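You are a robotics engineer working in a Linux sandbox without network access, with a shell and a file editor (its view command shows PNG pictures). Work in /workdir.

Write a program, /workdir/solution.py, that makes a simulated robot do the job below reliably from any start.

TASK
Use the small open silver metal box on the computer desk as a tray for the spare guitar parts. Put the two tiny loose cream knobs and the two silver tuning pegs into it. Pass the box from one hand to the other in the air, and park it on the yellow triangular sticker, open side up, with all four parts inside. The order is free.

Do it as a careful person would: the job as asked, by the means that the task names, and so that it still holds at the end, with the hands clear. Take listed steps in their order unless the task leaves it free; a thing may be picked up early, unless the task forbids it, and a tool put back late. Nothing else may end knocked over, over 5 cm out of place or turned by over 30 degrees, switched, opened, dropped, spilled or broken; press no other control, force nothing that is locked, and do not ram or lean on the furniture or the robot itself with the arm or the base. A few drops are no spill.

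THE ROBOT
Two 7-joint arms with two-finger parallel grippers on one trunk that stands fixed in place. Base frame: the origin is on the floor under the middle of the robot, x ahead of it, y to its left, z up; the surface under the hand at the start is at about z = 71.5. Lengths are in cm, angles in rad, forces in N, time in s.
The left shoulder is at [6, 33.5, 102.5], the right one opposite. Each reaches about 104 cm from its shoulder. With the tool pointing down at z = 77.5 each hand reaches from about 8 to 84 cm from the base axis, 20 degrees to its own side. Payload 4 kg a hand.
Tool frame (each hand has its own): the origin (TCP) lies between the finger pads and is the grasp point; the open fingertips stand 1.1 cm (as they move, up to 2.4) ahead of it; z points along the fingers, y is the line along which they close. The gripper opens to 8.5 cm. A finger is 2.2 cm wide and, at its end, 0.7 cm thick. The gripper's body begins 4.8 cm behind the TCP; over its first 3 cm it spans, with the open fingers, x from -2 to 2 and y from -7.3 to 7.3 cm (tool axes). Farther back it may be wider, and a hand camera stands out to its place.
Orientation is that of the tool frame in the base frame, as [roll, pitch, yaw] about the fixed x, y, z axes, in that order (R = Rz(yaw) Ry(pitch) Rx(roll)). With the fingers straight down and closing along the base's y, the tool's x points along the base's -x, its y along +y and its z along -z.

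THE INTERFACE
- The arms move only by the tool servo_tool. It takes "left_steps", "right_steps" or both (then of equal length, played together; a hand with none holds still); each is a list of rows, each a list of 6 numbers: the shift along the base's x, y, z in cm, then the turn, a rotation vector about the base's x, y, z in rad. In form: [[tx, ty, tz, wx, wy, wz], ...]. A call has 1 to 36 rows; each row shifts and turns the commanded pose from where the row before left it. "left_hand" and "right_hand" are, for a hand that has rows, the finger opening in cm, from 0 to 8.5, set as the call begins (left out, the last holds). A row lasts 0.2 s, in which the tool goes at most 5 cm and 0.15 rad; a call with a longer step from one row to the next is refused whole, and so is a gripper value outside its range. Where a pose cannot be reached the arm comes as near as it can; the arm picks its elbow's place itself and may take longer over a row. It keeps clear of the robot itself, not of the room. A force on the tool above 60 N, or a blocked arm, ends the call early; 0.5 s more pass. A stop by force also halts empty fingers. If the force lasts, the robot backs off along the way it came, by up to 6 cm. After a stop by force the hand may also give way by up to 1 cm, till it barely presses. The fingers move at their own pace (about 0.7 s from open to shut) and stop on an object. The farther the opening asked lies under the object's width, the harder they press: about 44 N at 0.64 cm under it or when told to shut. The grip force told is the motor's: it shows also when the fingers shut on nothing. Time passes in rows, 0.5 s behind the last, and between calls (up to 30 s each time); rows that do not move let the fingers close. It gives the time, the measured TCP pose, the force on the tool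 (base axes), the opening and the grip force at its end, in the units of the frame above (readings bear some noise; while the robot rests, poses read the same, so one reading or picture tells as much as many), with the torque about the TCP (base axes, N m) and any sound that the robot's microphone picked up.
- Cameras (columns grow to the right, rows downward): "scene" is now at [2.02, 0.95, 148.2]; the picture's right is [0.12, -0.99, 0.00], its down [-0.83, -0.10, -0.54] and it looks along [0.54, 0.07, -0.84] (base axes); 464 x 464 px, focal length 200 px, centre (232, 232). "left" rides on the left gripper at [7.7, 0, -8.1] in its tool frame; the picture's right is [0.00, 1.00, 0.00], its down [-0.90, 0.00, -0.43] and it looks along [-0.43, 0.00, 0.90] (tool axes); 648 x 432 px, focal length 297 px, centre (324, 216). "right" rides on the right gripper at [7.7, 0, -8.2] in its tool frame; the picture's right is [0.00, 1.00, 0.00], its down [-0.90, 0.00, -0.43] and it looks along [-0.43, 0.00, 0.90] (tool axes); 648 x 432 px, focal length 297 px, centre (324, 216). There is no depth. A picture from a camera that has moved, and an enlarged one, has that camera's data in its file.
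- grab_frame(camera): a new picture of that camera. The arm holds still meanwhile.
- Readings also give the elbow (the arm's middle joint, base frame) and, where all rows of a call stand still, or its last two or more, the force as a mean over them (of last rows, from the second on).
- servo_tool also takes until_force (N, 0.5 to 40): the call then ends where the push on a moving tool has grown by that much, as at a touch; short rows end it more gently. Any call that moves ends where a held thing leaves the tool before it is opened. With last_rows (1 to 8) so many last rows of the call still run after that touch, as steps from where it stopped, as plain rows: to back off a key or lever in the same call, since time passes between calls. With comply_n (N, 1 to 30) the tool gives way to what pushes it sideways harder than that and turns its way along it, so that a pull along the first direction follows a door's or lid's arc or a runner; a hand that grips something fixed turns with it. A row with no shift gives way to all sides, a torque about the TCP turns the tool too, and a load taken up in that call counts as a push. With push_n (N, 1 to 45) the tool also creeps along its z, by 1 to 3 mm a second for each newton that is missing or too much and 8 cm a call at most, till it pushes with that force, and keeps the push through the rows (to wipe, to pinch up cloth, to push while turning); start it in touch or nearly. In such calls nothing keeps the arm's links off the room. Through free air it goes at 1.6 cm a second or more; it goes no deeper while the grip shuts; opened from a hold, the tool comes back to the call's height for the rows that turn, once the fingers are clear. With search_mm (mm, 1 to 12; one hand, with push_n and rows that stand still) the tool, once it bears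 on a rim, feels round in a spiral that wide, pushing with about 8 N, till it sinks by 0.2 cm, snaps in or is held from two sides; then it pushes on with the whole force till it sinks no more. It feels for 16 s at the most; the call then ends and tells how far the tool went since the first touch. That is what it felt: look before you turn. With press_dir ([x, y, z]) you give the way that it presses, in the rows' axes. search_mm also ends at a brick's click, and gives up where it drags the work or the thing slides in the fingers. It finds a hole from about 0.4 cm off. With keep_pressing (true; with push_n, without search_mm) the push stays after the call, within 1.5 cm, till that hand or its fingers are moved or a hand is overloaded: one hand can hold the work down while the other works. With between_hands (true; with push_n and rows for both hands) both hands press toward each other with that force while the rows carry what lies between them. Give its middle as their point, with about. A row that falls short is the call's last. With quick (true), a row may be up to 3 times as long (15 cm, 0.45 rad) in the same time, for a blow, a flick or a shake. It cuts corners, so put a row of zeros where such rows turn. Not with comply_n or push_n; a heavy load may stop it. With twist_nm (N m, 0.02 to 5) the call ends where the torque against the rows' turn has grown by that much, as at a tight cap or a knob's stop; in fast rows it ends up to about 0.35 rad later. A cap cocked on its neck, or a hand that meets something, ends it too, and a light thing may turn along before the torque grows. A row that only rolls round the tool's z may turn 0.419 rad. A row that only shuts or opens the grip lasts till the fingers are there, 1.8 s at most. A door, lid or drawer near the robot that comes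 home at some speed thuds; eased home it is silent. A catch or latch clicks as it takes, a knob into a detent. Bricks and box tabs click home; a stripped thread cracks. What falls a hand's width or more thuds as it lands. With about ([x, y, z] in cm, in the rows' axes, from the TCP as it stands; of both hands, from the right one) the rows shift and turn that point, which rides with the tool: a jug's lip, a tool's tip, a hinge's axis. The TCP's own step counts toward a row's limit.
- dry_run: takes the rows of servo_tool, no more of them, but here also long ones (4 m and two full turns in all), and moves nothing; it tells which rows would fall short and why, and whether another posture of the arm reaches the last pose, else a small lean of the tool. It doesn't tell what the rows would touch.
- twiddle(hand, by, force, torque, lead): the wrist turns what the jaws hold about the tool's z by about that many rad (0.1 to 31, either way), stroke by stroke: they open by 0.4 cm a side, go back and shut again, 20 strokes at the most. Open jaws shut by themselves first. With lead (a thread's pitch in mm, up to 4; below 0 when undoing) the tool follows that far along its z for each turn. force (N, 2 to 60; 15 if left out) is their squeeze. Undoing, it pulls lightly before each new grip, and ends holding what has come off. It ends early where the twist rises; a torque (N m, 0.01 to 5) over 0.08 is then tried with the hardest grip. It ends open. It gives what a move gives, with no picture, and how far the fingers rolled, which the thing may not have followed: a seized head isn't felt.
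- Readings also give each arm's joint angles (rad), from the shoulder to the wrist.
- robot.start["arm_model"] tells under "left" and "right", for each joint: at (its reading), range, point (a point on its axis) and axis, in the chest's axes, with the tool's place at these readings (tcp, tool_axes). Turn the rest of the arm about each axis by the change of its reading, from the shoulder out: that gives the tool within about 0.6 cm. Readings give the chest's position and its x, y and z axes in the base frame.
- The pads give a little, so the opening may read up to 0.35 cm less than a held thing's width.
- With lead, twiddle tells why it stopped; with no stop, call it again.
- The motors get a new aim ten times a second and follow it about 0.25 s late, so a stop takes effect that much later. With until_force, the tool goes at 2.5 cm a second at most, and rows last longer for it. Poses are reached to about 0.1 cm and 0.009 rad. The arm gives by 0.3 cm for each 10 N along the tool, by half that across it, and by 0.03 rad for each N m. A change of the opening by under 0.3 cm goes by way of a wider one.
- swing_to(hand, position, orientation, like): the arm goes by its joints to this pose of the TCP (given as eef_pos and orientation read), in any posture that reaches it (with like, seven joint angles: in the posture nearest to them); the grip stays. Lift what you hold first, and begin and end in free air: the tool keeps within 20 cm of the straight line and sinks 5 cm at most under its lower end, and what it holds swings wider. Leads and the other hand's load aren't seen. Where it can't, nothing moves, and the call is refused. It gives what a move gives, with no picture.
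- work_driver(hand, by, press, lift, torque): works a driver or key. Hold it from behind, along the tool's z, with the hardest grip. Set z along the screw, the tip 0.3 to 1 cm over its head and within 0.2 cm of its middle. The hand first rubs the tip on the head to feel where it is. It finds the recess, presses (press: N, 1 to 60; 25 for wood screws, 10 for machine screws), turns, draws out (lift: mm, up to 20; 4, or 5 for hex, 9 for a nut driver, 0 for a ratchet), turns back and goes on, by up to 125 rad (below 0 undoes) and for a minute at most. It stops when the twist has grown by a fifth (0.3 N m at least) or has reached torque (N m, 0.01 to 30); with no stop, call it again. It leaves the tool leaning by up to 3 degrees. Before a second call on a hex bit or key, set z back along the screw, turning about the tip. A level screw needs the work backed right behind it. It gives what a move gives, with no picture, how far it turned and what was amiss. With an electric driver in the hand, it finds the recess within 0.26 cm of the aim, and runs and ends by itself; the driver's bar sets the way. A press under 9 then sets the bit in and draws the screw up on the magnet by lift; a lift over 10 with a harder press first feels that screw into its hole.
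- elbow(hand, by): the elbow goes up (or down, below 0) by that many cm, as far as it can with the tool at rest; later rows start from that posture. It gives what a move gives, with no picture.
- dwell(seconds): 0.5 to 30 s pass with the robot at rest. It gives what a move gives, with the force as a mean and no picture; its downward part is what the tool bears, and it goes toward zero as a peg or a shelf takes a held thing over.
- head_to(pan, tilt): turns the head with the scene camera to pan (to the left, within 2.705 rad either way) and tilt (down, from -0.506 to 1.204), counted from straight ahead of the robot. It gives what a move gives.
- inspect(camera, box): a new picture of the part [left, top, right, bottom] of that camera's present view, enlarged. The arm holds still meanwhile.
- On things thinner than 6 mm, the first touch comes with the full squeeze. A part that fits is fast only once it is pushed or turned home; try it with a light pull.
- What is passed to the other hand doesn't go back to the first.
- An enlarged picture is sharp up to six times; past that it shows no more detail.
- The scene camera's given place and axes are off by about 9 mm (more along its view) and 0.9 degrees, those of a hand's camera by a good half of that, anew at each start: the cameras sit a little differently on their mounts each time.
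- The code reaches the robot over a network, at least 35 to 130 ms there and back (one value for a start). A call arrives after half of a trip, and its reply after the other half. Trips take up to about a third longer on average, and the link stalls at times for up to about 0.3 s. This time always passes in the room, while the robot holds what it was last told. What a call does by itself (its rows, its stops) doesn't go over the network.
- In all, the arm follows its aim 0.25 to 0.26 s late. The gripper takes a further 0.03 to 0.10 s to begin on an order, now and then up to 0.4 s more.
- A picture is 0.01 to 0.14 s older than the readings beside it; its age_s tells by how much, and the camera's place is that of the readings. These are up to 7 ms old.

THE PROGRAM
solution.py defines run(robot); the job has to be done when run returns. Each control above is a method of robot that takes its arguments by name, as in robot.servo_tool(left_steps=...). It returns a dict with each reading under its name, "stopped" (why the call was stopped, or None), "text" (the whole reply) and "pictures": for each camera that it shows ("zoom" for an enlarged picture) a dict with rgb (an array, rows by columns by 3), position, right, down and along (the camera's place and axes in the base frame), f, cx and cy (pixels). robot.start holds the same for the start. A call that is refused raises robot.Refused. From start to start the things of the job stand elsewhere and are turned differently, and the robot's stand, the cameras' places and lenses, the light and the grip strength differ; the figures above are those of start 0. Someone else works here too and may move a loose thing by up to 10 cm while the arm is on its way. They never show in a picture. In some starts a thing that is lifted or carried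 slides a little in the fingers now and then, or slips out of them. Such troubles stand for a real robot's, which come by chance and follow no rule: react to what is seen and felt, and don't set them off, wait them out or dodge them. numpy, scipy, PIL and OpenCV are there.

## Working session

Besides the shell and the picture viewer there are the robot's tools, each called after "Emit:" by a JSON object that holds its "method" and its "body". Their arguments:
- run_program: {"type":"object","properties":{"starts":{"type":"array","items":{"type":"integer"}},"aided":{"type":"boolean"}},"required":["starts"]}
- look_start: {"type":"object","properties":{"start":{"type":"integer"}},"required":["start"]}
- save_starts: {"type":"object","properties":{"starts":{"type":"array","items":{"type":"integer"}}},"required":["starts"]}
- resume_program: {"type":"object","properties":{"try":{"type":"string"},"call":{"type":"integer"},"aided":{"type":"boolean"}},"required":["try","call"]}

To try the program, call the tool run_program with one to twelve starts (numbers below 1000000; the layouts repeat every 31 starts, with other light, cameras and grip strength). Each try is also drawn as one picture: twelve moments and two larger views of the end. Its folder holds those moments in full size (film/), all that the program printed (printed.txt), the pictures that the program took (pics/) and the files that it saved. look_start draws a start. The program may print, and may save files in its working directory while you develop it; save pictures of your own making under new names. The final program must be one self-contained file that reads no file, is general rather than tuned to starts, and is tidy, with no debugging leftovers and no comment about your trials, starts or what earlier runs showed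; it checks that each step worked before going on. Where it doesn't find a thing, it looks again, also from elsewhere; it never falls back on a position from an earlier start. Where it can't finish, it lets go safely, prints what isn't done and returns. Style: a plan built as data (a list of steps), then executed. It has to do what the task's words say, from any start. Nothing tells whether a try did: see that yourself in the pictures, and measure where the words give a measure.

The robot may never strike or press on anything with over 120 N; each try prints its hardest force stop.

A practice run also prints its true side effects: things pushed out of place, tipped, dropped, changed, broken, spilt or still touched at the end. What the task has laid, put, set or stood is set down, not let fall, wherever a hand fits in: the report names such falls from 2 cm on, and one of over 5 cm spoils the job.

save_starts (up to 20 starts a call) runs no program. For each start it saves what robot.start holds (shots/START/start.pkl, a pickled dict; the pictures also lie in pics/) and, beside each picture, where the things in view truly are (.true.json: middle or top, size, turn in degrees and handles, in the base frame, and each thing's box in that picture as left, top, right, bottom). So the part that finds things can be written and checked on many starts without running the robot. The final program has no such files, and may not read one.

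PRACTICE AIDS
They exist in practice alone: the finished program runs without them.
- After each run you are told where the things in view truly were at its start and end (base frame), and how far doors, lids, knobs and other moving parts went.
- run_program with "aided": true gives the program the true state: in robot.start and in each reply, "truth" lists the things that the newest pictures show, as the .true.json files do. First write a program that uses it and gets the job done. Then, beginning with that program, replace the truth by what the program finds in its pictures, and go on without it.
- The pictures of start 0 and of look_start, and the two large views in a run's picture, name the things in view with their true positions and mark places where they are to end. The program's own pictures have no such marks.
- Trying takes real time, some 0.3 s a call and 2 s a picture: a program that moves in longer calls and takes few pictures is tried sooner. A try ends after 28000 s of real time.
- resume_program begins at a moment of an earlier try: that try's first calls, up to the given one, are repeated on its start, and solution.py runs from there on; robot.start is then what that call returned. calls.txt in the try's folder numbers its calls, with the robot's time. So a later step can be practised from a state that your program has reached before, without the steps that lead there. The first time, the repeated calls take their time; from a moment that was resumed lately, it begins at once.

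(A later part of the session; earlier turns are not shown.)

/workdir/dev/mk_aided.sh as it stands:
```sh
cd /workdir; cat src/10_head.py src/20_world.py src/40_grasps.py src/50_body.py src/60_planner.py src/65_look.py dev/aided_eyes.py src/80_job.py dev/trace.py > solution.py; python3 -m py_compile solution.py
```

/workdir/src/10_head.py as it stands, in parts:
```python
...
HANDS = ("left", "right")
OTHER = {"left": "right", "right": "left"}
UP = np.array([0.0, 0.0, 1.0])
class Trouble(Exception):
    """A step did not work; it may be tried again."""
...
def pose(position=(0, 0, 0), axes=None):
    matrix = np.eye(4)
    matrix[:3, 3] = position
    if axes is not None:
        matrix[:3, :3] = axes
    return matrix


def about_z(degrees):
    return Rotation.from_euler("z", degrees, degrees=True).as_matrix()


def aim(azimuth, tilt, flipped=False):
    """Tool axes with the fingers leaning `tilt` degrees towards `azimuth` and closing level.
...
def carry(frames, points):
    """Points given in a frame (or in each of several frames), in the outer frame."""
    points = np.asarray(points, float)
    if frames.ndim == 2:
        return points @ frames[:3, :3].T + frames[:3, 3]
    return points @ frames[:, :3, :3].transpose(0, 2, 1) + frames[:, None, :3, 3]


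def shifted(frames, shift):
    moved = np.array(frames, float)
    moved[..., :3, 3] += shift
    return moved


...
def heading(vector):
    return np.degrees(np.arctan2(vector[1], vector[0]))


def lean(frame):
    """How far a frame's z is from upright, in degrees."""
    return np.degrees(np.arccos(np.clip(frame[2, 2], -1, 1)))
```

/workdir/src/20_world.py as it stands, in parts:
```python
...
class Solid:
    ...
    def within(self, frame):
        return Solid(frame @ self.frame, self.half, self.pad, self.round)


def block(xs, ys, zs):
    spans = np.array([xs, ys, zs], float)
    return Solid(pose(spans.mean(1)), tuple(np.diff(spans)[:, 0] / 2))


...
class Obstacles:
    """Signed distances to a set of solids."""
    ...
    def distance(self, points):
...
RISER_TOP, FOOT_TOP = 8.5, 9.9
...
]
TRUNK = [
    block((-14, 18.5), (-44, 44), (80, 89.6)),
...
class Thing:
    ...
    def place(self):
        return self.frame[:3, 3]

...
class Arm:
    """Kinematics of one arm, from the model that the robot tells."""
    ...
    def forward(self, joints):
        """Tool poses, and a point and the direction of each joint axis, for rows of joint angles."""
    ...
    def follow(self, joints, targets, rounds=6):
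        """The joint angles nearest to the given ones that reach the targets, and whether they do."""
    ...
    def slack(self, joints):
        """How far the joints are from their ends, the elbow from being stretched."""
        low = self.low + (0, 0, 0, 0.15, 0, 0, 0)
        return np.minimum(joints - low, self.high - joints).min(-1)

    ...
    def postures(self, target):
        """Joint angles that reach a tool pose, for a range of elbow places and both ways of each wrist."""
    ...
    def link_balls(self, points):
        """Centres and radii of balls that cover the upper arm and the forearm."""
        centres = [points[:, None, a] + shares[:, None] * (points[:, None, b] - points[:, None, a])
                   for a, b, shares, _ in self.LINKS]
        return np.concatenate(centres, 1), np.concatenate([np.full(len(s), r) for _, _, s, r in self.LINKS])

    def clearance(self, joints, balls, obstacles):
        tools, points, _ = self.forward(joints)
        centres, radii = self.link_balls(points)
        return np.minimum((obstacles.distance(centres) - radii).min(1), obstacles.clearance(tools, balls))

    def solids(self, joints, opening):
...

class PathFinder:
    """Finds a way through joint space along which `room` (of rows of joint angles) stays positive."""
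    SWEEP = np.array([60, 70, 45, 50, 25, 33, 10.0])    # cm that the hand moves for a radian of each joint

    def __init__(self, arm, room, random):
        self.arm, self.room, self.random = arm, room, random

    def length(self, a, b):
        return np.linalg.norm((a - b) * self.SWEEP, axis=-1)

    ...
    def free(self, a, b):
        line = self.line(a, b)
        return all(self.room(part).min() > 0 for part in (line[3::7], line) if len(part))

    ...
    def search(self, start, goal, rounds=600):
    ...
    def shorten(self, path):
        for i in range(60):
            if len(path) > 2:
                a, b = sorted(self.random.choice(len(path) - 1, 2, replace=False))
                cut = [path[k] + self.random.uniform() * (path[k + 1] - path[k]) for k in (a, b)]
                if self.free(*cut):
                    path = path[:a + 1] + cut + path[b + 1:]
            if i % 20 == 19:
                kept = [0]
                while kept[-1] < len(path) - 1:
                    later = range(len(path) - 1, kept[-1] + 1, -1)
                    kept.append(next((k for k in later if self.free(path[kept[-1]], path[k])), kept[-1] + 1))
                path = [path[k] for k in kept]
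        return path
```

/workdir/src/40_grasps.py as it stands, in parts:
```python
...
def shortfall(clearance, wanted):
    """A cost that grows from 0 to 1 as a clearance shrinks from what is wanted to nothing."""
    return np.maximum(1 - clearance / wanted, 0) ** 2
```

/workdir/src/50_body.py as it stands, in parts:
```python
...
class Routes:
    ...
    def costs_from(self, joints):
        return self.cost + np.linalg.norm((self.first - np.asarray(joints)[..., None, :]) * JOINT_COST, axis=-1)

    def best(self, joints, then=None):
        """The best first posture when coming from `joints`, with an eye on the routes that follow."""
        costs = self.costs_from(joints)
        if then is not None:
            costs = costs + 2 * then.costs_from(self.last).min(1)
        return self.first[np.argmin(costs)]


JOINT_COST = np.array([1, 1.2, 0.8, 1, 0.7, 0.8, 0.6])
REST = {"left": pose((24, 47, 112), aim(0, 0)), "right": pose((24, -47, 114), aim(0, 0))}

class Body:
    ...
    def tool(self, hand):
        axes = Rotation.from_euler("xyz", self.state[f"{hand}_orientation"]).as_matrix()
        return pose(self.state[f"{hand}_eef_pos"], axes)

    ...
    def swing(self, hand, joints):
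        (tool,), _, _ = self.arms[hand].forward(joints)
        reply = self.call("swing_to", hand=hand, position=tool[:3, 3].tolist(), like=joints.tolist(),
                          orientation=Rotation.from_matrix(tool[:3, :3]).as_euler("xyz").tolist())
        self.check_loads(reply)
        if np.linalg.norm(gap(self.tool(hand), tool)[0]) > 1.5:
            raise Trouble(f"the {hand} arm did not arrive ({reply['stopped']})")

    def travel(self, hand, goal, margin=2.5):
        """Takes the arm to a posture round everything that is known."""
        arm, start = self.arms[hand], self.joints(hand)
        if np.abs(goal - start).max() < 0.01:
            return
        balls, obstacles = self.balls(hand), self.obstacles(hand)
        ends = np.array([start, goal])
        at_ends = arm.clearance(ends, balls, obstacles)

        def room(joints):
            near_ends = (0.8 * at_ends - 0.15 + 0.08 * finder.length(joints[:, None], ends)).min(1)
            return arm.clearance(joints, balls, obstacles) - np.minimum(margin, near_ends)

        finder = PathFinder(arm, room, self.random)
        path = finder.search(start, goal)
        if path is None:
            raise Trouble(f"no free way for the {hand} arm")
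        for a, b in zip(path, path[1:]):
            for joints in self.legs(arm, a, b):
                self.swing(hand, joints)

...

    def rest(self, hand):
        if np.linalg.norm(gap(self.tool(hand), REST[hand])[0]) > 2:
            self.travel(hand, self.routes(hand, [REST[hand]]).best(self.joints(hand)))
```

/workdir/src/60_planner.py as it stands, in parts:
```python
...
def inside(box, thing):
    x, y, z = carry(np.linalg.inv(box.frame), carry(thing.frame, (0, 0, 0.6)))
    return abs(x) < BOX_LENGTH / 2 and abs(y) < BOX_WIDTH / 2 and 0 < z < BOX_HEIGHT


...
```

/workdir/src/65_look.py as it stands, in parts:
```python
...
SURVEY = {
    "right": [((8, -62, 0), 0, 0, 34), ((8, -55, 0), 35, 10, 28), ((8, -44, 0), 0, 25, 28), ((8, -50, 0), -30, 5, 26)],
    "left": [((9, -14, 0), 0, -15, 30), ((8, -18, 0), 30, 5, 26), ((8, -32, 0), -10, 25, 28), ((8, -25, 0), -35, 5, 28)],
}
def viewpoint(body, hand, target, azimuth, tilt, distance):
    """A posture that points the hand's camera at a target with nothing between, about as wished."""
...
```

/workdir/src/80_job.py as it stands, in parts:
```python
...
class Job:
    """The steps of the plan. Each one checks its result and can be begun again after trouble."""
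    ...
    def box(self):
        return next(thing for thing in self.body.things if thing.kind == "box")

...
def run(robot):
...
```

```bash
cd /workdir; cat dev/mont.py; P=runs/005_start0/pics; python3 dev/mont.py /tmp/m1.png 3 0.8 $P/003_left.png $P/004_right.png $P/013_left.png $P/015_left.png $P/018_left.png $P/021_left.png $P/030_right.png $P/032_right.png $P/039_right.png; python3 dev/mont.py /tmp/m2.png 3 0.8 $P/051_right.png $P/066_left.png $P/088_left.png $P/096_right.png $P/097_zoom.png $P/102_zoom.png $P/114_right.png $P/119_zoom.png $P/129_zoom.png
```

```text
import cv2,sys,numpy as np
def montage(ims,cols=2,out='/tmp/m.png',scale=1.0):
    h=max(i.shape[0] for i in ims); w=max(i.shape[1] for i in ims)
    rows=(len(ims)+cols-1)//cols
    M=np.zeros((rows*h,cols*w,3),np.uint8)
    for k,i in enumerate(ims): M[k//cols*h:k//cols*h+i.shape[0],k%cols*w:k%cols*w+i.shape[1]]=i
    if scale!=1: M=cv2.resize(M,None,fx=scale,fy=scale,interpolation=cv2.INTER_AREA if scale<1 else cv2.INTER_CUBIC)
    cv2.imwrite(out,M)
if __name__=='__main__':
    montage([cv2.imread(f) for f in sys.argv[4:]],int(sys.argv[2]),sys.argv[1],float(sys.argv[3]))
```

View /tmp/m1.png

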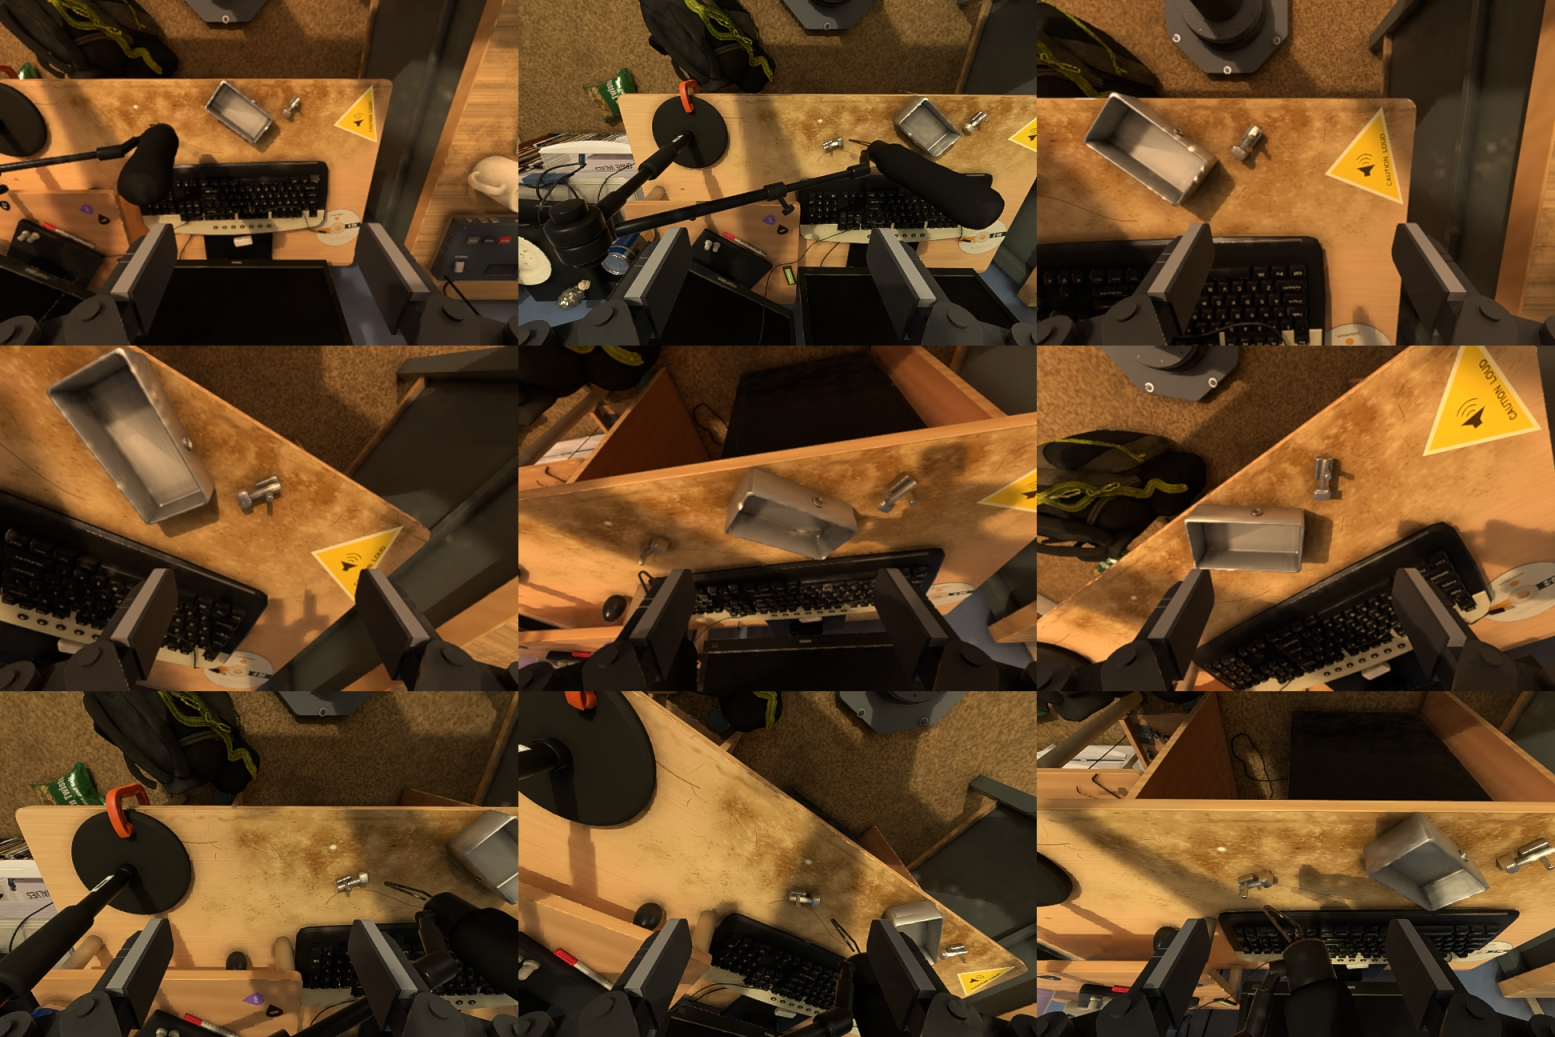

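View /tmp/m2.png

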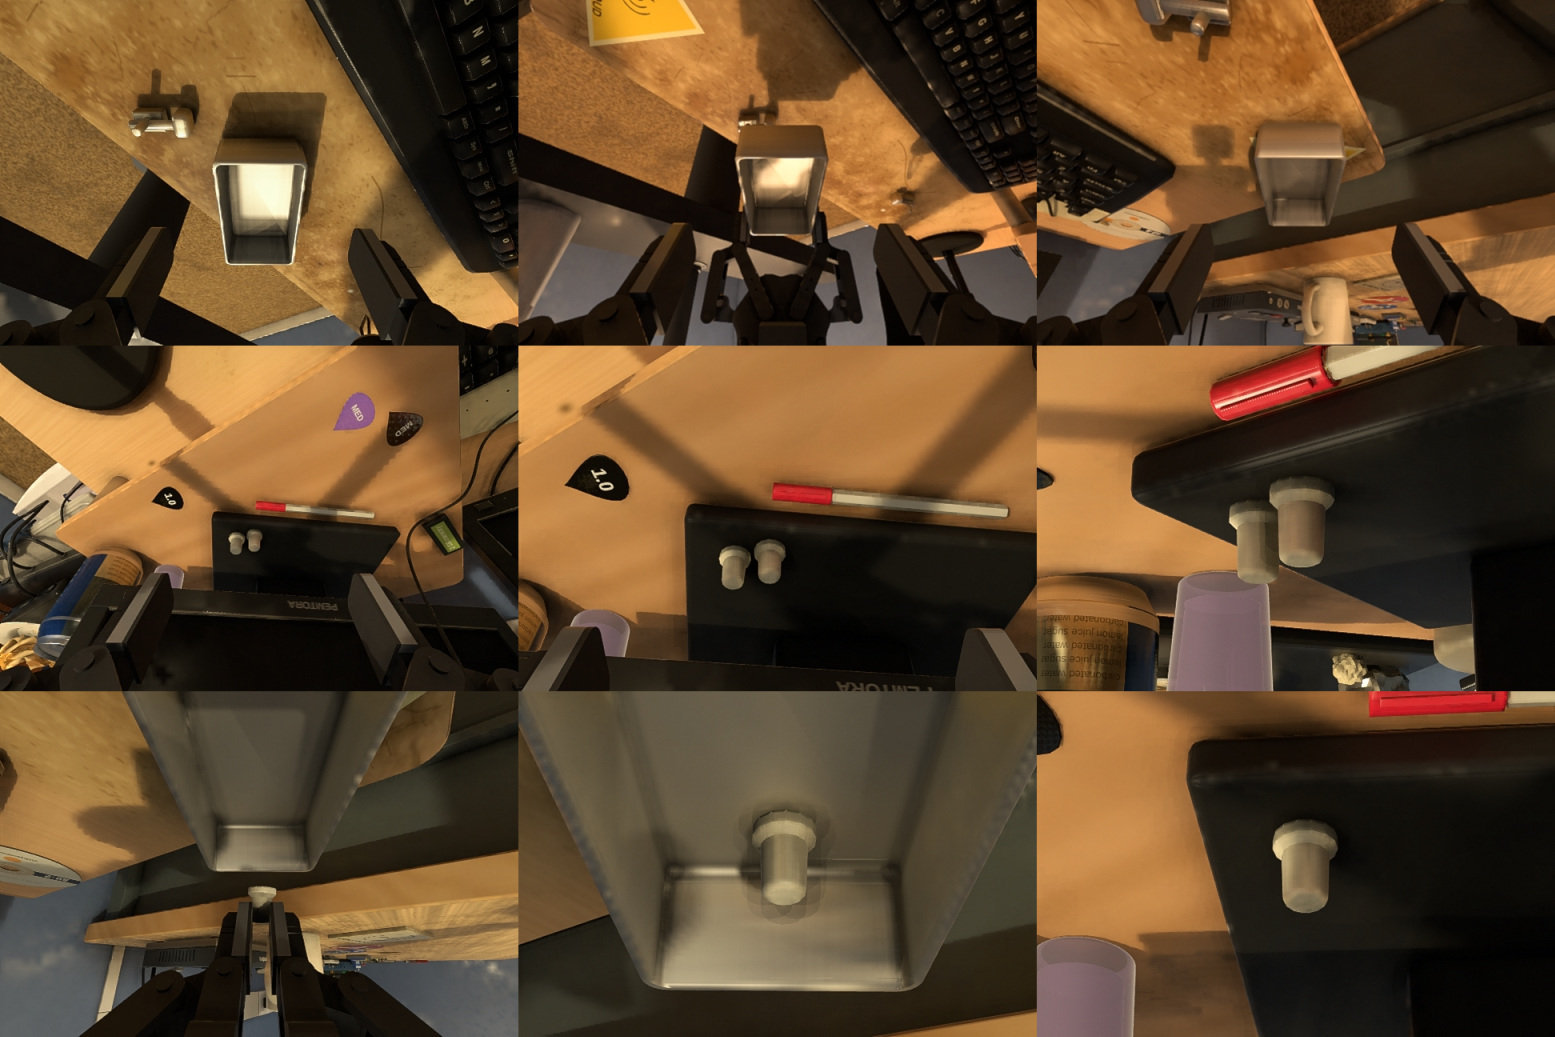

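```bash
cd /workdir; python3 - <<'E'
import pickle,numpy as np
st=pickle.load(open('shots/0/start.pkl','rb'))
print(st['arm_model']['right']['range'])
print([k for k in st])
E
cat runs/005_start0/calls.txt | sed -n 128,142p | cut -c1-220
python3 - <<'E'
import json,glob,numpy as np
for s in range(31):
    T={}
    for c in['scene','left','right']:
        for t in json.load(open(f'/workdir/shots/{s}/pics/000_{c}.true.json'))['things']: T[(t['name'],tuple(t['centre']))]=t
    T=list(T.values()); g=lambda n:[t for t in T if t['name']==n]
    m=g('wireless microphone')[0]['centre']; o=np.array([m[0]-8.2,m[1]+40.4])
    f=lambda t:f"({t['centre'][0]-o[0]:.0f},{t['centre'][1]-o[1]:.0f},{t['yaw']:.0f})"
    print(s,o.round(),'box',*map(f,g('open pedal shell')),'pegs',*map(f,g('spare tuning peg')),'st',*map(f,g('triangle sticker')))
E
```

```text
[[-3.05433, 3.05433], [-2.19911, 2.19911], [-3.05433, 3.05433], [0.03491, 2.53073], [-3.05433, 3.05433], [-2.04204, 2.04204], [-3.05433, 3.05433]]
['stopped', 'text', 'time_s', 'left_eef_pos', 'left_orientation', 'left_contact_force', 'left_torque', 'left_width', 'left_gripper_force', 'left_joint angles', 'left_elbow', 'right_eef_pos', 'right_orientation', 'right_contact_force', 'right_torque', 'right_width', 'right_gripper_force', 'right_joint angles', 'right_elbow', 'chest position', 'chest axes', 'head pan, tilt', 'pictures', 'arm_model']
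0 [40. 40.] box (6,-30,-38) pegs (5,-20,-38) (10,-49,115) st (8,-6,-168)
1 [40. 40.] box (4,-38,-14) pegs (13,-17,-18) (4,-51,-100) st (5,-5,-73)
2 [40. 40.] box (6,-32,148) pegs (6,-11,-96) (9,-56,-92) st (15,-7,-90)
3 [35. 40.] box (6,-23,85) pegs (5,-35,109) (5,-55,-4) st (5,-6,-119)
4 [60. 40.] box (4,-41,1) pegs (8,-18,123) (13,-53,-144) st (7,-4,89)
5 [40. 40.] box (3,-40,2) pegs (12,-20,180) (7,-53,26) st (15,-7,-90)
6 [35. 40.] box (6,-37,150) pegs (7,-13,-107) (9,-54,125) st (15,-7,-90)
7 [40. 40.] box (6,-38,98) pegs (4,-21,14) (5,-47,153) st (15,-7,-90)
8 [35. 45.] box (5,-41,8) pegs (8,-27,-88) (10,-58,38) st (15,-7,-90)
9 [35. 45.] box (9,-25,41) pegs (5,-35,-136) (8,-49,-113) st (5,-7,-104)
10 [30. 40.] box (9,-28,-29) pegs (4,-14,121) (12,-40,-142) st (15,-7,-90)
11 [35. 40.] box (8,-30,104) pegs (13,-18,17) (5,-41,-24) st (9,-5,-88)
12 [40. 40.] box (4,-33,164) pegs (11,-18,-65) (6,-52,37) st (4,-6,84)
13 [40. 40.] box (5,-32,175) pegs (7,-16,-91) (2,-66,80) st (5,-5,175)
14 [40. 40.] box (6,-41,-2) pegs (10,-17,-111) (9,-60,-101) st (15,-7,-90)
15 [40. 40.] box (8,-33,-179) pegs (4,-21,18) (4,-55,-7) st (8,-6,152)
16 [50. 50.] box (9,-37,-175) pegs (11,-23,-68) (11,-53,-137) st (6,-9,-2)
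17 [40. 40.] box (6,-31,24) pegs (2,-21,-104) (4,-45,-69) st (8,-11,173)
18 [40. 40.] box (7,-24,-81) pegs (10,-17,154) (6,-41,175) st (15,-7,-90)
19 [40. 40.] box (5,-44,63) pegs (12,-19,-11) (12,-55,135) st (7,-8,-81)
20 [35. 45.] box (8,-45,-39) pegs (13,-17,23) (11,-55,32) st (8,-8,169)
21 [35. 40.] box (8,-23,-122) pegs (2,-36,83) (11,-46,-171) st (7,-7,1)
22 [40. 40.] box (4,-19,-11) pegs (12,-20,41) (6,-40,107) st (15,-7,-90)
23 [30. 40.] box (10,-27,-172) pegs (6,-15,-32) (8,-43,-43) st (15,-7,-90)
24 [40. 40.] box (8,-49,-19) pegs (7,-18,-34) (12,-62,-127) st (4,-7,-89)
25 [35. 40.] box (8,-27,116) pegs (5,-36,-150) (11,-46,-103) st (7,-6,-53)
26 [35. 40.] box (6,-28,-72) pegs (9,-15,-178) (12,-42,159) st (15,-7,-90)
27 [35. 45.] box (10,-35,-16) pegs (1,-30,91) (3,-53,51) st (8,-10,-94)
28 [35. 40.] box (6,-31,-66) pegs (13,-17,-167) (8,-64,90) st (15,-7,-90)
29 [40. 40.] box (3,-46,-169) pegs (10,-25,-17) (12,-44,-80) st (9,-7,-85)
30 [40. 40.] box (6,-36,56) pegs (3,-24,-128) (4,-54,107) st (8,-10,1)
```

```bash
cd /workdir; python3 - <<'E'
import re
s=open('src/20_world.py').read()
s=s.replace('''    def clearance(self, joints, balls, obstacles):
        tools, points, _ = self.forward(joints)
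        centres, radii = self.link_balls(points)
        return np.minimum((obstacles.distance(centres) - radii).min(1), obstacles.clearance(tools, balls))
''','''    def gaps(self, joints, balls, obstacles):
        """The tool poses, and the gaps to the obstacles of the links and of balls that ride on the tool."""
        tools, points, _ = self.forward(joints)
        centres, radii = self.link_balls(points)
        return tools, obstacles.distance(centres) - radii, obstacles.distance(carry(tools, balls[:, :3])) - balls[:, 3]

    def clearance(self, joints, balls, obstacles):
        return np.hstack(self.gaps(joints, balls, obstacles)[1:]).min(1)
''')
s+='''    def relax(self, path, strain):
        """Lets a path settle like an elastic band under a strain (of rows of joint angles); tells its cost."""
        marks = np.r_[0, np.cumsum(self.length(np.array(path[1:]), np.array(path[:-1])))]
        count = int(np.clip(marks[-1] / 6, 4, 44))
        nodes = np.column_stack([np.interp(np.linspace(0, marks[-1], count + 2), marks, column)
                                 for column in np.transpose(path)])
        probes, stiffness = np.vstack([np.zeros(7), np.diag(0.05 / self.SWEEP)]), 0.02

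        def cost(flat):
            inner = flat.reshape(-1, 7) / self.SWEEP
            steps = np.diff(np.vstack([path[0], inner, path[-1]]), axis=0) * self.SWEEP
            strains = strain((inner[:, None] + probes).reshape(-1, 7)).reshape(-1, 8)
            slope = (strains[:, 1:] - strains[:, :1]) / 0.05 + 2 * stiffness * (steps[:-1] - steps[1:])
            return strains[:, 0].sum() + stiffness * (steps ** 2).sum(), slope.ravel()

        limits = np.tile(np.column_stack([self.arm.low + 0.1, self.arm.high - 0.1]) * self.SWEEP[:, None], (count, 1))
        result = minimize(cost, (nodes[1:-1] * self.SWEEP).ravel(), jac=True, method="L-BFGS-B", bounds=limits,
                          options={"maxfun": 70, "ftol": 1e-4})
        return [path[0], *(result.x.reshape(-1, 7) / self.SWEEP), path[-1]], result.fun

    def corners(self, path, stride):
        """Fewer postures for the same way, between which the tool goes `stride` at most, nearly straight."""
        path = np.array(path)
        track = self.arm.forward(path)[0][:, :3, 3]

        def direct(i, k):
            line = self.line(path[i], path[k])
            places = self.arm.forward(line)[0][:, :3, 3]
            return (self.length(path[i:k, None], line).min(1).max() < 3 and np.abs(path[k] - path[i]).max() < 2
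                    and np.linalg.norm(track[k] - track[i]) < stride
                    and np.linalg.norm(places - np.linspace(track[i], track[k], len(line)), axis=1).max() < 10
                    and places[:, 2].min() > min(track[i, 2], track[k, 2]) - 2 and self.free(path[i], path[k]))

        kept = [0]
        while kept[-1] < len(path) - 1:
            end = kept[-1] + 1
            while end < len(path) - 1 and direct(kept[-1], end + 1):
                end += 1
            kept.append(end)
        return path[kept]


'''
s=s.replace('''        return path


    def relax''','''        return path

    def relax''')
s=s.replace('''TRUNK = [''','''CLEAR_GROUND = [block((6, 14), (-66, -6), (-1, 0)), block((23, 31), (-78, -61), (RISER_TOP - 1, RISER_TOP))]
TRUNK = [''')
open('src/20_world.py','w').write(s)

s=open('src/50_body.py').read()
a=s.index('    def travel('); b=s.index('    def rest(')
s=s[:a]+'''    def travel(self, hand, goal):
        """Takes the arm to a posture round everything that is known; with a load, slowly and low over clear ground."""
        arm, start, load = self.arms[hand], self.joints(hand), self.loads[hand]
        if np.abs(goal - start).max() < 0.01:
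            return
        balls, obstacles = self.balls(hand), self.obstacles(hand)
        ground = Obstacles([solid.within(self.desk) for solid in CLEAR_GROUND])
        wanted = np.where(balls[:, 3] > 0, 4.0, 2.5 if load else 4.0)
        ends = np.array([start, goal])
        at_ends = arm.clearance(ends, balls, obstacles)

        def room(joints):
            near_ends = (0.8 * at_ends - 0.15 + 0.08 * finder.length(joints[:, None], ends)).min(1)
            return arm.clearance(joints, balls, obstacles) - np.minimum(margin, near_ends)

        def strain(joints):
            tools, links, gaps = arm.gaps(joints, balls, obstacles)
            pressure = np.hstack([shortfall(links, 6.5), shortfall(gaps, wanted)])
            total = 40 * np.linalg.norm(pressure, axis=1) + 3 * shortfall(arm.slack(joints), 0.3)
            if load:
                away = ground.distance(carry(tools, [load.frame[:3, 3]]))[:, 0]
                total += 0.5 * np.hypot(np.maximum(away - 2.5, 0), 1) + 30 * (1 - tools[:, 2, :3] @ load.up) * (
                    1 if load.thing.kind == "box" else 0.1)
            return total

        finder, ways = PathFinder(arm, room, self.random), []
        for attempt in range(4 if load else 3):
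            margin = 2.0
            path = finder.search(start, goal) if attempt else [start, goal]
            if path is not None:
                relaxed, cost = finder.relax(path, strain)
                margin = 1.2
                if all(map(finder.free, relaxed, relaxed[1:])):
                    ways.append((cost, relaxed))
                    if not load or cost < 3 * len(relaxed):
                        break
                elif attempt:
                    ways.append((1e4 + len(path), np.vstack([finder.line(a, b, 6) for a, b in zip(path, path[1:])])))
        if not ways:
            raise Trouble(f"no free way for the {hand} arm")
        margin = 1.2
        for joints in finder.corners(min(ways, key=lambda way: way[0])[1], 7 if load else 60)[1:]:
            self.swing(hand, joints)

'''+'''    def rest(self, hand):
        """Takes a hand out of the way, to the robot's own side."""
        if np.linalg.norm(self.tool(hand)[:3, 3] - REST[hand]) > 2:
            options = [self.routes(hand, [pose(REST[hand], aim(azimuth, 0))]) for azimuth in range(0, 360, 60)]
            routes = min(filter(len, options), key=lambda option: option.costs_from(self.joints(hand)).min())
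            self.travel(hand, routes.best(self.joints(hand)))


'''
s=s.replace('''REST = {"left": pose((24, 47, 112), aim(0, 0)), "right": pose((24, -47, 114), aim(0, 0))}''','''REST = {"left": (26, 47, 112), "right": (26, -47, 114)}''')
open('src/50_body.py','w').write(s)
E
cat > dev/fake.py <<'E'
"""kinematic stand-in: runs the job offline with truth from shots"""
import sys,pickle,time,json,types
SRC=['10_head','20_world','40_grasps','50_body','60_planner','65_look']
exec(''.join(open(f'/workdir/src/{f}.py').read() for f in SRC))
np.set_printoptions(precision=1,suppress=True,linewidth=170)
def truth(s):
    T={}
    for c in['scene','left','right']:
        for t in json.load(open(f'/workdir/shots/{s}/pics/000_{c}.true.json'))['things']: T[(t['name'],tuple(t['centre']))]=t
    return list(T.values())
def desc(T):
    z=T[:3,2]; return f"az{heading(z):4.0f} t{np.degrees(np.arccos(-z[2])):2.0f}{'F' if T[2,0]>.01 else ' '}"
VERB=False
class Robot:
    class Refused(Exception): pass
    def __init__(s,n):
        s.start=pickle.load(open(f'/workdir/shots/{n}/start.pkl','rb')); s.st=dict(s.start); s.T=truth(n); s.arms={h:Arm(s.start,h) for h in HANDS}; s.t=0; s.n=0; s.shut=1.; s.track=[]
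    def set(s,h,q):
        T=s.arms[h].forward(q)[0][0]; s.st=dict(s.st); s.n+=1
        s.st.update({h+'_joint angles':list(q),h+'_eef_pos':T[:3,3],h+'_orientation':Rotation.from_matrix(T[:3,:3]).as_euler('xyz'),'stopped':None})
        b=s.body; l=b.loads[h]
        if l: s.track.append((l.thing.kind,carry(np.linalg.inv(b.desk)@T,l.frame[:3,3])))
        if VERB: print(f'   {s.t:5.0f} {h[0]}',carry(np.linalg.inv(b.desk),T[:3,3]),desc(T),q,f'clr{s.arms[h].clearance(q,b.balls(h),b.obstacles(h))[0]:.1f}',l.thing.kind if l else '')
        return s.st
    def swing_to(s,hand,position,orientation,like):
        s.t+=1+2.9*np.abs(np.array(like)-s.st[hand+'_joint angles']).max(); return s.set(hand,np.array(like))
    def servo_tool(s,**k):
        h='left' if 'left_steps' in k else 'right'; q=np.array(s.st[h+'_joint angles']); T=s.arms[h].forward(q)[0][0]
        for r in k[h+'_steps']:
            T=pose(T[:3,3]+r[:3],Rotation.from_rotvec(r[3:]).as_matrix()@T[:3,:3]); q=s.arms[h].follow(q,T)[0][0]; s.t+=.2
        s.t+=.5; o=s.set(h,q)
        if h+'_hand' in k: o[h+'_width']=k[h+'_hand'] or s.shut
        return o
class Eyes:
    def __init__(s,body): s.body=body; body.robot.body=body
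    def survey(s):
        b=s.body; T=b.robot.T; g=lambda n:[t for t in T if t['name']==n]
        m=g('wireless microphone')[0]['centre']; b.desk=pose((m[0]-8.2,m[1]+40.4,71.5))
        for h in HANDS: b.line(h,shifted(b.tool(h),UP*(114-b.tool(h)[2,3])),step=3)
        for h in HANDS:
            b.rest(OTHER[h])
            for v in SURVEY[h]:
                q=viewpoint(b,h,carry(b.desk,v[0]),*v[1:])
                if q is None: print('no view',h,v)
                else: b.travel(h,q)
        t=g('open pedal shell')[0]; box=Thing('box',pose((*t['centre'][:2],71.5),about_z(t['yaw']+90)))
        pegs=[Thing('peg',pose((*t['centre'][:2],71.5),about_z(t['yaw']))) for t in g('spare tuning peg')]
        knobs=[Thing('knob',b.desk@pose(p)) for p in[(30.3,-74.4,9.9),(29.8,-76.1,9.9)]]
        b.things=[box]+pegs+knobs; t=g('triangle sticker')[0]; s.sticker=np.array([*t['centre'][:2],71.5])-1.5*about_z(t['yaw'])[:,1]
    def find(s,kind):
        b=s.body
        return max([t for t in b.things if t.kind==kind and(kind=='box' or not inside(b.things[0],t))],key=lambda t:t.place[1])
    def check(s,h,t): return True
    def check_load(s,*a): pass
exec(open('/workdir/src/80_job.py').read())
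_co=Job.close_on
def co(self,hand,thing,tool,grip):
    self.body.robot.shut=grip.width; print(f'  {hand[0]} takes {thing.kind} w{grip.width} {desc(tool)}',end=';'); _co(self,hand,thing,tool,grip)
Job.close_on=co
_lg=Job.let_go
def lg(self,hand,o):
    t=self.body.loads[hand].thing; _lg(self,hand,o); r=self.body.robot; loc=np.linalg.inv(self.body.desk if t.kind=='box' else self.box.frame)@t.frame
    tr=np.array([p for k,p in r.track]); r.track=[]; G=Obstacles(CLEAR_GROUND).distance(tr)
    print(f' > {desc(self.body.tool(hand))} {loc[:3,3]} yaw{heading(loc[:3,0]):.0f} lean{lean(loc):.0f} away{G.mean():.1f}/{G.max():.1f} t{r.t:.0f} n{r.n} cpu{time.process_time()-T0:.0f}',flush=True)
Job.let_go=lg
_p=print
def print(*a,**k):
    if a and str(a[0]).startswith('done'): return
    _p(*a,**k)
if __name__=='__main__':
    VERB='-v' in sys.argv
    for n in[int(a) for a in sys.argv[1:] if a!='-v']:
        T0=time.process_time(); print('start',n); r=Robot(n); run(r)
E
cd dev; export OMP_NUM_THREADS=1; time python3 fake.py 0 -v > /tmp/f0.txt; cut -c1-120 /tmp/f0.txt | awk 'NR<=400' | grep -n "knob" | head -50; grep -c . /tmp/f0.txt; grep ">" /tmp/f0.txt | grep away
```

```text
51:  r takes knob w1.1 az -70 t48 ;     114 r [ 28.8 -70.2  15.5] az -70 t48  [0.6 1.  0.3 1.2 0.7 1.1 1.2] clr2.4 
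54:     118 r [ 29.8 -73.   13.9] az -70 t48  [0.5 1.  0.3 1.3 0.7 1.  1.2] clr0.5 knob
55:     119 r [ 29.1 -71.1  16.4] az -70 t48  [0.5 1.  0.3 1.2 0.7 1.1 1.2] clr2.1 knob
56:     121 r [ 31.1 -63.5  15. ] az -58 t45  [0.6 1.  0.2 1.2 0.7 1.  1.3] clr2.7 knob
57:     122 r [ 32.2 -55.3  14. ] az -45 t42  [0.6 1.  0.1 1.2 0.8 1.  1.4] clr2.3 knob
58:     123 r [ 32.1 -46.8  13.5] az -31 t39  [0.6 1.  0.  1.2 0.8 0.9 1.5] clr2.7 knob
59:     125 r [ 31.  -38.1  13.5] az -16 t38  [ 0.7  1.  -0.1  1.1  0.9  0.8  1.7] clr2.2 knob
60:     126 r [ 31.  -38.1  13.5] az -16 t38  [ 0.7  1.  -0.1  1.1  0.9  0.8  1.7] clr2.2 knob
61:     127 r [ 28.5 -30.5  11.5] az  -2 t36  [ 0.7  1.  -0.1  1.1  0.9  0.7  1.8] clr2.3 knob
62:     129 r [ 25.1 -23.2  10. ] az  13 t35  [ 0.7  1.  -0.2  1.1  0.9  0.6  2. ] clr3.6 knob
63:     130 r [ 20.8 -16.2   9. ] az  28 t35  [ 0.8  1.1 -0.3  1.1  1.   0.6  2.1] clr2.6 knob
64:     131 r [15.8 -9.7  8.5] az  42 t37  [ 0.8  1.1 -0.4  1.1  1.   0.5  2.2] clr2.4 knob
65:     133 r [10.3 -3.7  8.7] az  56 t39  [ 0.8  1.1 -0.5  1.1  1.   0.4  2.4] clr2.0 knob
66:     134 r [ 9.  -2.6  8.6] az  59 t40  [ 0.8  1.1 -0.5  1.1  1.   0.4  2.4] clr2.1 knob
67:     136 r [ 9.  -2.6  3.6] az  59 t40  [ 0.9  1.2 -0.4  1.1  1.1  0.3  2.3] clr0.1 knob
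78:  r takes knob w1.1 az -40 t35 ;     150 r [ 27.5 -74.2  16.3] az -40 t35  [0.4 0.7 0.4 1.7 0.5 0.5 1.8] clr1.9 
81:     154 r [ 29.3 -75.6  14. ] az -40 t35  [0.4 0.8 0.4 1.6 0.5 0.4 1.8] clr1.0 knob
82:     156 r [ 27.7 -74.4  16.5] az -40 t35  [0.4 0.7 0.4 1.7 0.5 0.5 1.8] clr1.7 knob
83:     157 r [ 29.4 -67.   18.5] az -29 t36  [0.5 0.7 0.3 1.6 0.6 0.5 1.9] clr2.3 knob
84:     158 r [ 30.3 -59.5  20.8] az -18 t37  [0.5 0.6 0.2 1.6 0.6 0.5 2. ] clr3.3 knob
85:     160 r [ 30.1 -51.9  23.5] az  -7 t39  [0.6 0.6 0.1 1.5 0.7 0.5 2.1] clr4.9 knob
86:     161 r [ 29.1 -44.3  26.6] az   2 t42  [0.6 0.6 0.1 1.5 0.7 0.5 2.2] clr3.9 knob
87:     162 r [ 27.1 -37.   30. ] az  12 t45  [ 0.7  0.6 -0.   1.5  0.8  0.5  2.3] clr2.5 knob
88:     163 r [ 24.2 -30.   33.7] az  20 t48  [ 0.7  0.5 -0.1  1.4  0.8  0.5  2.4] clr3.1 knob
89:     165 r [ 23.2 -26.3  31. ] az  24 t46  [ 0.7  0.6 -0.1  1.4  0.8  0.5  2.4] clr2.5 knob
90:     166 r [ 21.9 -22.8  28.3] az  28 t45  [ 0.7  0.7 -0.2  1.4  0.8  0.5  2.4] clr3.3 knob
91:     167 r [ 20.4 -19.5  25.4] az  31 t43  [ 0.7  0.7 -0.2  1.3  0.8  0.5  2.4] clr3.9 knob
92:     168 r [ 18.7 -16.3  22.6] az  36 t42  [ 0.8  0.8 -0.3  1.3  0.8  0.5  2.5] clr5.1 knob
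93:     169 r [ 16.8 -13.4  19.8] az  40 t40  [ 0.8  0.9 -0.3  1.2  0.8  0.5  2.5] clr7.1 knob
94:     171 r [ 14.8 -10.7  16.9] az  44 t39  [ 0.8  0.9 -0.4  1.2  0.8  0.5  2.5] clr8.4 knob
95:     172 r [12.6 -8.3 14.1] az  49 t37  [ 0.8  1.  -0.4  1.2  0.8  0.5  2.5] clr7.7 knob
96:     173 r [10.4 -6.  11.3] az  54 t36  [ 0.8  1.1 -0.4  1.1  0.8  0.5  2.6] clr4.5 knob
97:     174 r [ 8.2 -4.   8.5] az  59 t35  [ 0.8  1.1 -0.5  1.1  0.9  0.5  2.6] clr3.0 knob
98:     177 r [ 8.2 -4.   3.5] az  59 t35  [ 0.8  1.2 -0.4  1.1  0.9  0.4  2.5] clr0.1 knob
141
 > az  45 t10  [  7. -22.   8.] yaw-135 lean0 away5.3/8.0 t77 n30 cpu32
 > az  59 t28  [ 7.6 -4.9 -0.6] yaw59 lean0 away3.5/5.1 t97 n40 cpu36
 > az  59 t40  [ 3.8 -0.   0.4] yaw70 lean8 away9.7/20.7 t137 n65 cpu46
 > az  59 t35  [1.8 0.  0.3] yaw40 lean0 away15.8/33.0 t177 n95 cpu56
 > az  30 t 0  [-4.2 -0.   0.4] yaw-178 lean0 away4.1/5.6 t207 n109 cpu62
 > az  59 t40  [-0.6  0.5  0.4] yaw85 lean2 away6.2/10.0 t241 n131 cpu75/workdir/dev/fake.py:12: RuntimeWarning: invalid value encountered in arccos
  z=T[:3,2]; return f"az{heading(z):4.0f} t{np.degrees(np.arccos(-z[2])):2.0f}{'F' if T[2,0]>.01 else ' '}"

real	1m21.439s
user	1m11.322s
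sys	0m5.649s
```

```bash
cd /workdir; python3 - <<'E'
s=open('src/50_body.py').read()
a=s.index('    def travel('); b=s.index('    def rest(')
s=s[:a]+'''    def travel(self, hand, goal):
        """Takes the arm to a posture round everything that is known; with a load, slowly and low over clear ground."""
        start, load = self.joints(hand), self.loads[hand]
        if np.abs(goal - start).max() > 0.01:
            finder = PathFinder(self.arms[hand], self.balls(hand), self.obstacles(hand), self.desk, load, self.random)
            for joints in finder.plan(start, goal):
                self.swing(hand, joints)

'''+s[b:]
open('src/50_body.py','w').write(s)

s=open('src/20_world.py').read()
a=s.index('class PathFinder')
pf=s[a:]; s=s[:a]; open('src/20_world.py','w').write(s)
a=pf.index('    def length('); 
pf='''# ---------------------------------------------------------------- ways through the room

class PathFinder:
    """Finds a way through joint space that keeps an arm clear, and what it carries low over clear ground."""
    SWEEP = np.array([60, 70, 45, 50, 25, 33, 10.0])    # cm that the hand moves for a radian of each joint

    def __init__(self, arm, balls, obstacles, desk, load, random):
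        self.arm, self.balls, self.obstacles, self.desk, self.load, self.random = arm, balls, obstacles, desk, load, random
        self.ground = Obstacles([solid.within(desk) for solid in CLEAR_GROUND])
        self.ends = self.at_ends = self.margin = None

    def plan(self, start, goal):
        """The postures to swing through."""
        self.ends = np.array([start, goal])
        self.at_ends = self.arm.clearance(self.ends, self.balls, self.obstacles)
        ways = []
        for sketch in [[start, goal]] + [[start, via, goal] for via in self.low_passes()] + [None] * 3:
            if sketch is None and ways:
                break
            self.margin = 1.8
            path = sketch or self.search(start, goal)
            self.margin = 1.2
            if path:
                relaxed, cost = self.relax(path)
                if all(map(self.free, relaxed, relaxed[1:])):
                    ways.append((cost, relaxed))
                elif sketch is None:
                    ways.append((np.inf, np.vstack([self.line(a, b, 6)[:-1] for a, b in zip(path, path[1:])] + [goal])))
        if not ways:
            raise Trouble("no free way for the arm")
        return self.corners(min(ways, key=lambda way: way[0])[1], 7 if self.load else 60)[1:]

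    def room(self, joints):
        """Positive where the arm keeps its margin, which shrinks towards ends that are tighter themselves."""
        near_ends = (0.8 * self.at_ends - 0.15 + 0.06 * self.length(joints[:, None], self.ends)).min(1)
        return self.arm.clearance(joints, self.balls, self.obstacles) - np.minimum(self.margin, near_ends)

    def strain(self, joints):
        tools, links, gaps = self.arm.gaps(joints, self.balls, self.obstacles)
        pressure = np.hstack([shortfall(links, 5.5), shortfall(gaps, np.where(self.balls[:, 3] > 0, 3.6, 3.0))])
        total = 40 * np.linalg.norm(pressure, axis=1) + 3 * shortfall(self.arm.slack(joints), 0.3)
        if self.load:
            away = self.ground.distance(carry(tools, [self.load.frame[:3, 3]]))[:, 0]
            total += 1.0 * np.hypot(np.maximum(away - 2.5, 0), 1)
            if self.load.thing.kind == "box":
                total += 300 * (1 - tools[:, 2, :3] @ self.load.up)
        return total

    def low_passes(self):
        """Postures half way along a long carry that hold the load just over the front strip of the desk."""
        ends = carry(np.linalg.inv(self.desk), self.arm.forward(self.ends)[0][:, :3, 3])
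        if not self.load or self.load.thing.kind == "box" or np.linalg.norm(ends[1] - ends[0]) < 25:
            return []
        passes = []
        for x in (2, 9, 15):
            place = carry(self.desk, (x, ends[:, 1].mean(), 6))
            joints = np.vstack([self.arm.postures(pose(place, aim(azimuth, tilt)))
                                for azimuth in range(0, 360, 30) for tilt in (-15, 0, 15, 35)])
            if len(joints):
                costs = 10 * self.strain(joints) + 0.003 * (self.length(joints[:, None], self.ends) ** 2).sum(1)
                passes.append((costs.min(), joints[np.argmin(costs)]))
        return [joints for _, joints in sorted(passes, key=lambda option: option[0])[:2]]

'''+pf[a:]
pf=pf.replace('''    def relax(self, path, strain):
        """Lets a path settle like an elastic band under a strain (of rows of joint angles); tells its cost."""''','''    def relax(self, path):
        """Lets a path settle like an elastic band under the strain; tells its cost too."""''').replace('strains = strain(','strains = self.strain(')
pf=pf.replace('''        count = int(np.clip(marks[-1] / 6, 4, 44))
''','''        count = int(np.clip(marks[-1] / 6, 4, 40))
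''').replace('''np.diag(0.05 / self.SWEEP)]), 0.02''','''np.diag(0.05 / self.SWEEP)]), 0.1 * count / (marks[-1] + 10)''').replace('''path[-1]], result.fun''','''path[-1]], result.fun * (marks[-1] + 10) / count''')
open('src/45_paths.py','w').write(pf)
E
sed -i "s/'40_grasps','50_body'/'40_grasps','45_paths','50_body'/; s/np.arccos(-z\[2\])/np.arccos(min(1,-z[2]))/" dev/fake.py
cd dev; export OMP_NUM_THREADS=1; time python3 fake.py 0 -v > /tmp/f0.txt; cut -c1-120 /tmp/f0.txt | grep -n "knob" | head -50; grep -c . /tmp/f0.txt; grep ">" /tmp/f0.txt | grep away; grep trouble /tmp/f0.txt
```

```text
55:  r takes knob w1.1 az -70 t48 ;     119 r [ 28.8 -70.2  15.5] az -70 t48  [0.6 1.  0.3 1.2 0.7 1.1 1.2] clr2.4 
58:     123 r [ 29.8 -73.   13.9] az -70 t48  [0.5 1.  0.3 1.3 0.7 1.  1.2] clr0.5 knob
59:     124 r [ 29.1 -71.1  16.4] az -70 t48  [0.5 1.  0.3 1.2 0.7 1.1 1.2] clr2.1 knob
60:     126 r [ 30.8 -64.   15.9] az -59 t45  [0.6 1.  0.2 1.2 0.7 1.  1.3] clr3.2 knob
61:     127 r [ 31.7 -56.5  16. ] az -47 t42  [0.6 0.9 0.1 1.2 0.8 1.  1.4] clr3.5 knob
62:     128 r [ 31.8 -48.8  16.5] az -34 t40  [0.6 0.9 0.  1.2 0.8 0.9 1.6] clr3.1 knob
63:     130 r [ 30.9 -41.7  14.4] az -22 t38  [ 0.7  1.  -0.1  1.2  0.9  0.9  1.7] clr2.5 knob
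64:     131 r [ 29.1 -34.6  12.5] az -10 t36  [ 0.7  1.  -0.1  1.2  0.9  0.8  1.8] clr1.8 knob
65:     132 r [ 26.6 -27.6  11. ] az   4 t35  [ 0.7  1.  -0.2  1.1  0.9  0.7  1.9] clr2.7 knob
66:     134 r [ 23.1 -20.6   9.7] az  18 t34  [ 0.7  1.  -0.3  1.1  0.9  0.6  2.1] clr3.3 knob
67:     135 r [ 18.9 -14.    8.9] az  33 t35  [ 0.8  1.1 -0.3  1.1  1.   0.5  2.2] clr2.5 knob
68:     137 r [14.1 -7.9  8.6] az  47 t37  [ 0.8  1.1 -0.4  1.1  1.   0.5  2.3] clr3.6 knob
69:     138 r [ 9.  -2.6  8.6] az  59 t40  [ 0.8  1.1 -0.5  1.1  1.   0.4  2.4] clr2.1 knob
70:     139 r [ 9.  -2.6  8.6] az  59 t40  [ 0.8  1.1 -0.5  1.1  1.   0.4  2.4] clr2.1 knob
71:     141 r [ 9.  -2.6  3.6] az  59 t40  [ 0.9  1.2 -0.4  1.1  1.1  0.3  2.3] clr0.1 knob
80:  r takes knob w1.1 az -40 t35 ;     153 r [ 27.5 -74.2  16.3] az -40 t35  [0.4 0.7 0.4 1.7 0.5 0.5 1.8] clr1.9 
83:     157 r [ 29.3 -75.6  14. ] az -40 t35  [0.4 0.8 0.4 1.6 0.5 0.4 1.8] clr1.0 knob
84:     158 r [ 27.7 -74.4  16.5] az -40 t35  [0.4 0.7 0.4 1.7 0.5 0.5 1.8] clr1.7 knob
85:     159 r [ 28.9 -66.2  18.9] az -26 t34  [0.5 0.7 0.3 1.6 0.5 0.5 1.9] clr2.1 knob
86:     161 r [ 28.9 -57.9  21.9] az -13 t35  [0.5 0.6 0.2 1.6 0.5 0.5 1.9] clr4.4 knob
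87:     162 r [ 27.8 -49.8  25.5] az   0 t36  [0.5 0.6 0.1 1.6 0.5 0.5 2. ] clr6.3 knob
88:     163 r [ 25.6 -41.9  29.5] az  12 t39  [ 0.6  0.5 -0.   1.5  0.5  0.5  2. ] clr2.2 knob
89:     165 r [ 22.2 -34.6  33.9] az  23 t42  [ 0.6  0.5 -0.1  1.5  0.5  0.5  2.1] clr3.5 knob
90:     166 r [ 21.7 -30.9  31.7] az  26 t41  [ 0.6  0.5 -0.1  1.4  0.5  0.5  2.2] clr2.3 knob
91:     167 r [ 21.  -27.3  29.3] az  30 t40  [ 0.7  0.6 -0.2  1.4  0.5  0.5  2.2] clr2.4 knob
92:     168 r [ 20.  -23.8  26.9] az  33 t39  [ 0.7  0.7 -0.2  1.4  0.6  0.5  2.3] clr2.9 knob
93:     169 r [ 18.9 -20.4  24.4] az  36 t39  [ 0.7  0.7 -0.3  1.3  0.6  0.5  2.3] clr3.3 knob
94:     170 r [ 17.5 -17.2  21.9] az  40 t38  [ 0.7  0.8 -0.3  1.3  0.7  0.5  2.4] clr4.8 knob
95:     172 r [ 15.9 -14.2  19.3] az  44 t37  [ 0.7  0.9 -0.3  1.2  0.7  0.5  2.4] clr6.9 knob
96:     173 r [ 14.1 -11.3  16.6] az  47 t37  [ 0.8  0.9 -0.4  1.2  0.7  0.5  2.4] clr8.4 knob
97:     174 r [12.2 -8.7 13.9] az  51 t36  [ 0.8  1.  -0.4  1.2  0.8  0.5  2.5] clr7.5 knob
98:     175 r [10.2 -6.2 11.2] az  55 t35  [ 0.8  1.1 -0.4  1.1  0.8  0.5  2.5] clr4.5 knob
99:     176 r [ 8.2 -4.   8.5] az  59 t35  [ 0.8  1.1 -0.5  1.1  0.9  0.5  2.6] clr3.0 knob
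100:     179 r [ 8.2 -4.   3.5] az  59 t35  [ 0.8  1.2 -0.4  1.1  0.9  0.4  2.5] clr0.1 knob
143
 > az  45 t10  [  7. -22.   8.] yaw-135 lean0 away6.1/8.0 t79 n32 cpu30
 > az  59 t28  [ 7.6 -4.9 -0.6] yaw59 lean0 away3.4/5.4 t102 n44 cpu35
 > az  59 t40  [ 3.8 -0.   0.4] yaw70 lean8 away9.0/19.0 t142 n69 cpu47
 > az  59 t35  [1.8 0.  0.3] yaw40 lean0 away15.7/32.2 t180 n97 cpu61
 > az  30 t 0  [-4.2 -0.   0.4] yaw-178 lean0 away4.3/5.4 t211 n112 cpu66
 > az  59 t40  [-0.6  0.5  0.4] yaw85 lean2 away3.8/6.4 t244 n133 cpu83
real	1m27.871s
user	1m19.358s
sys	0m5.169s
```

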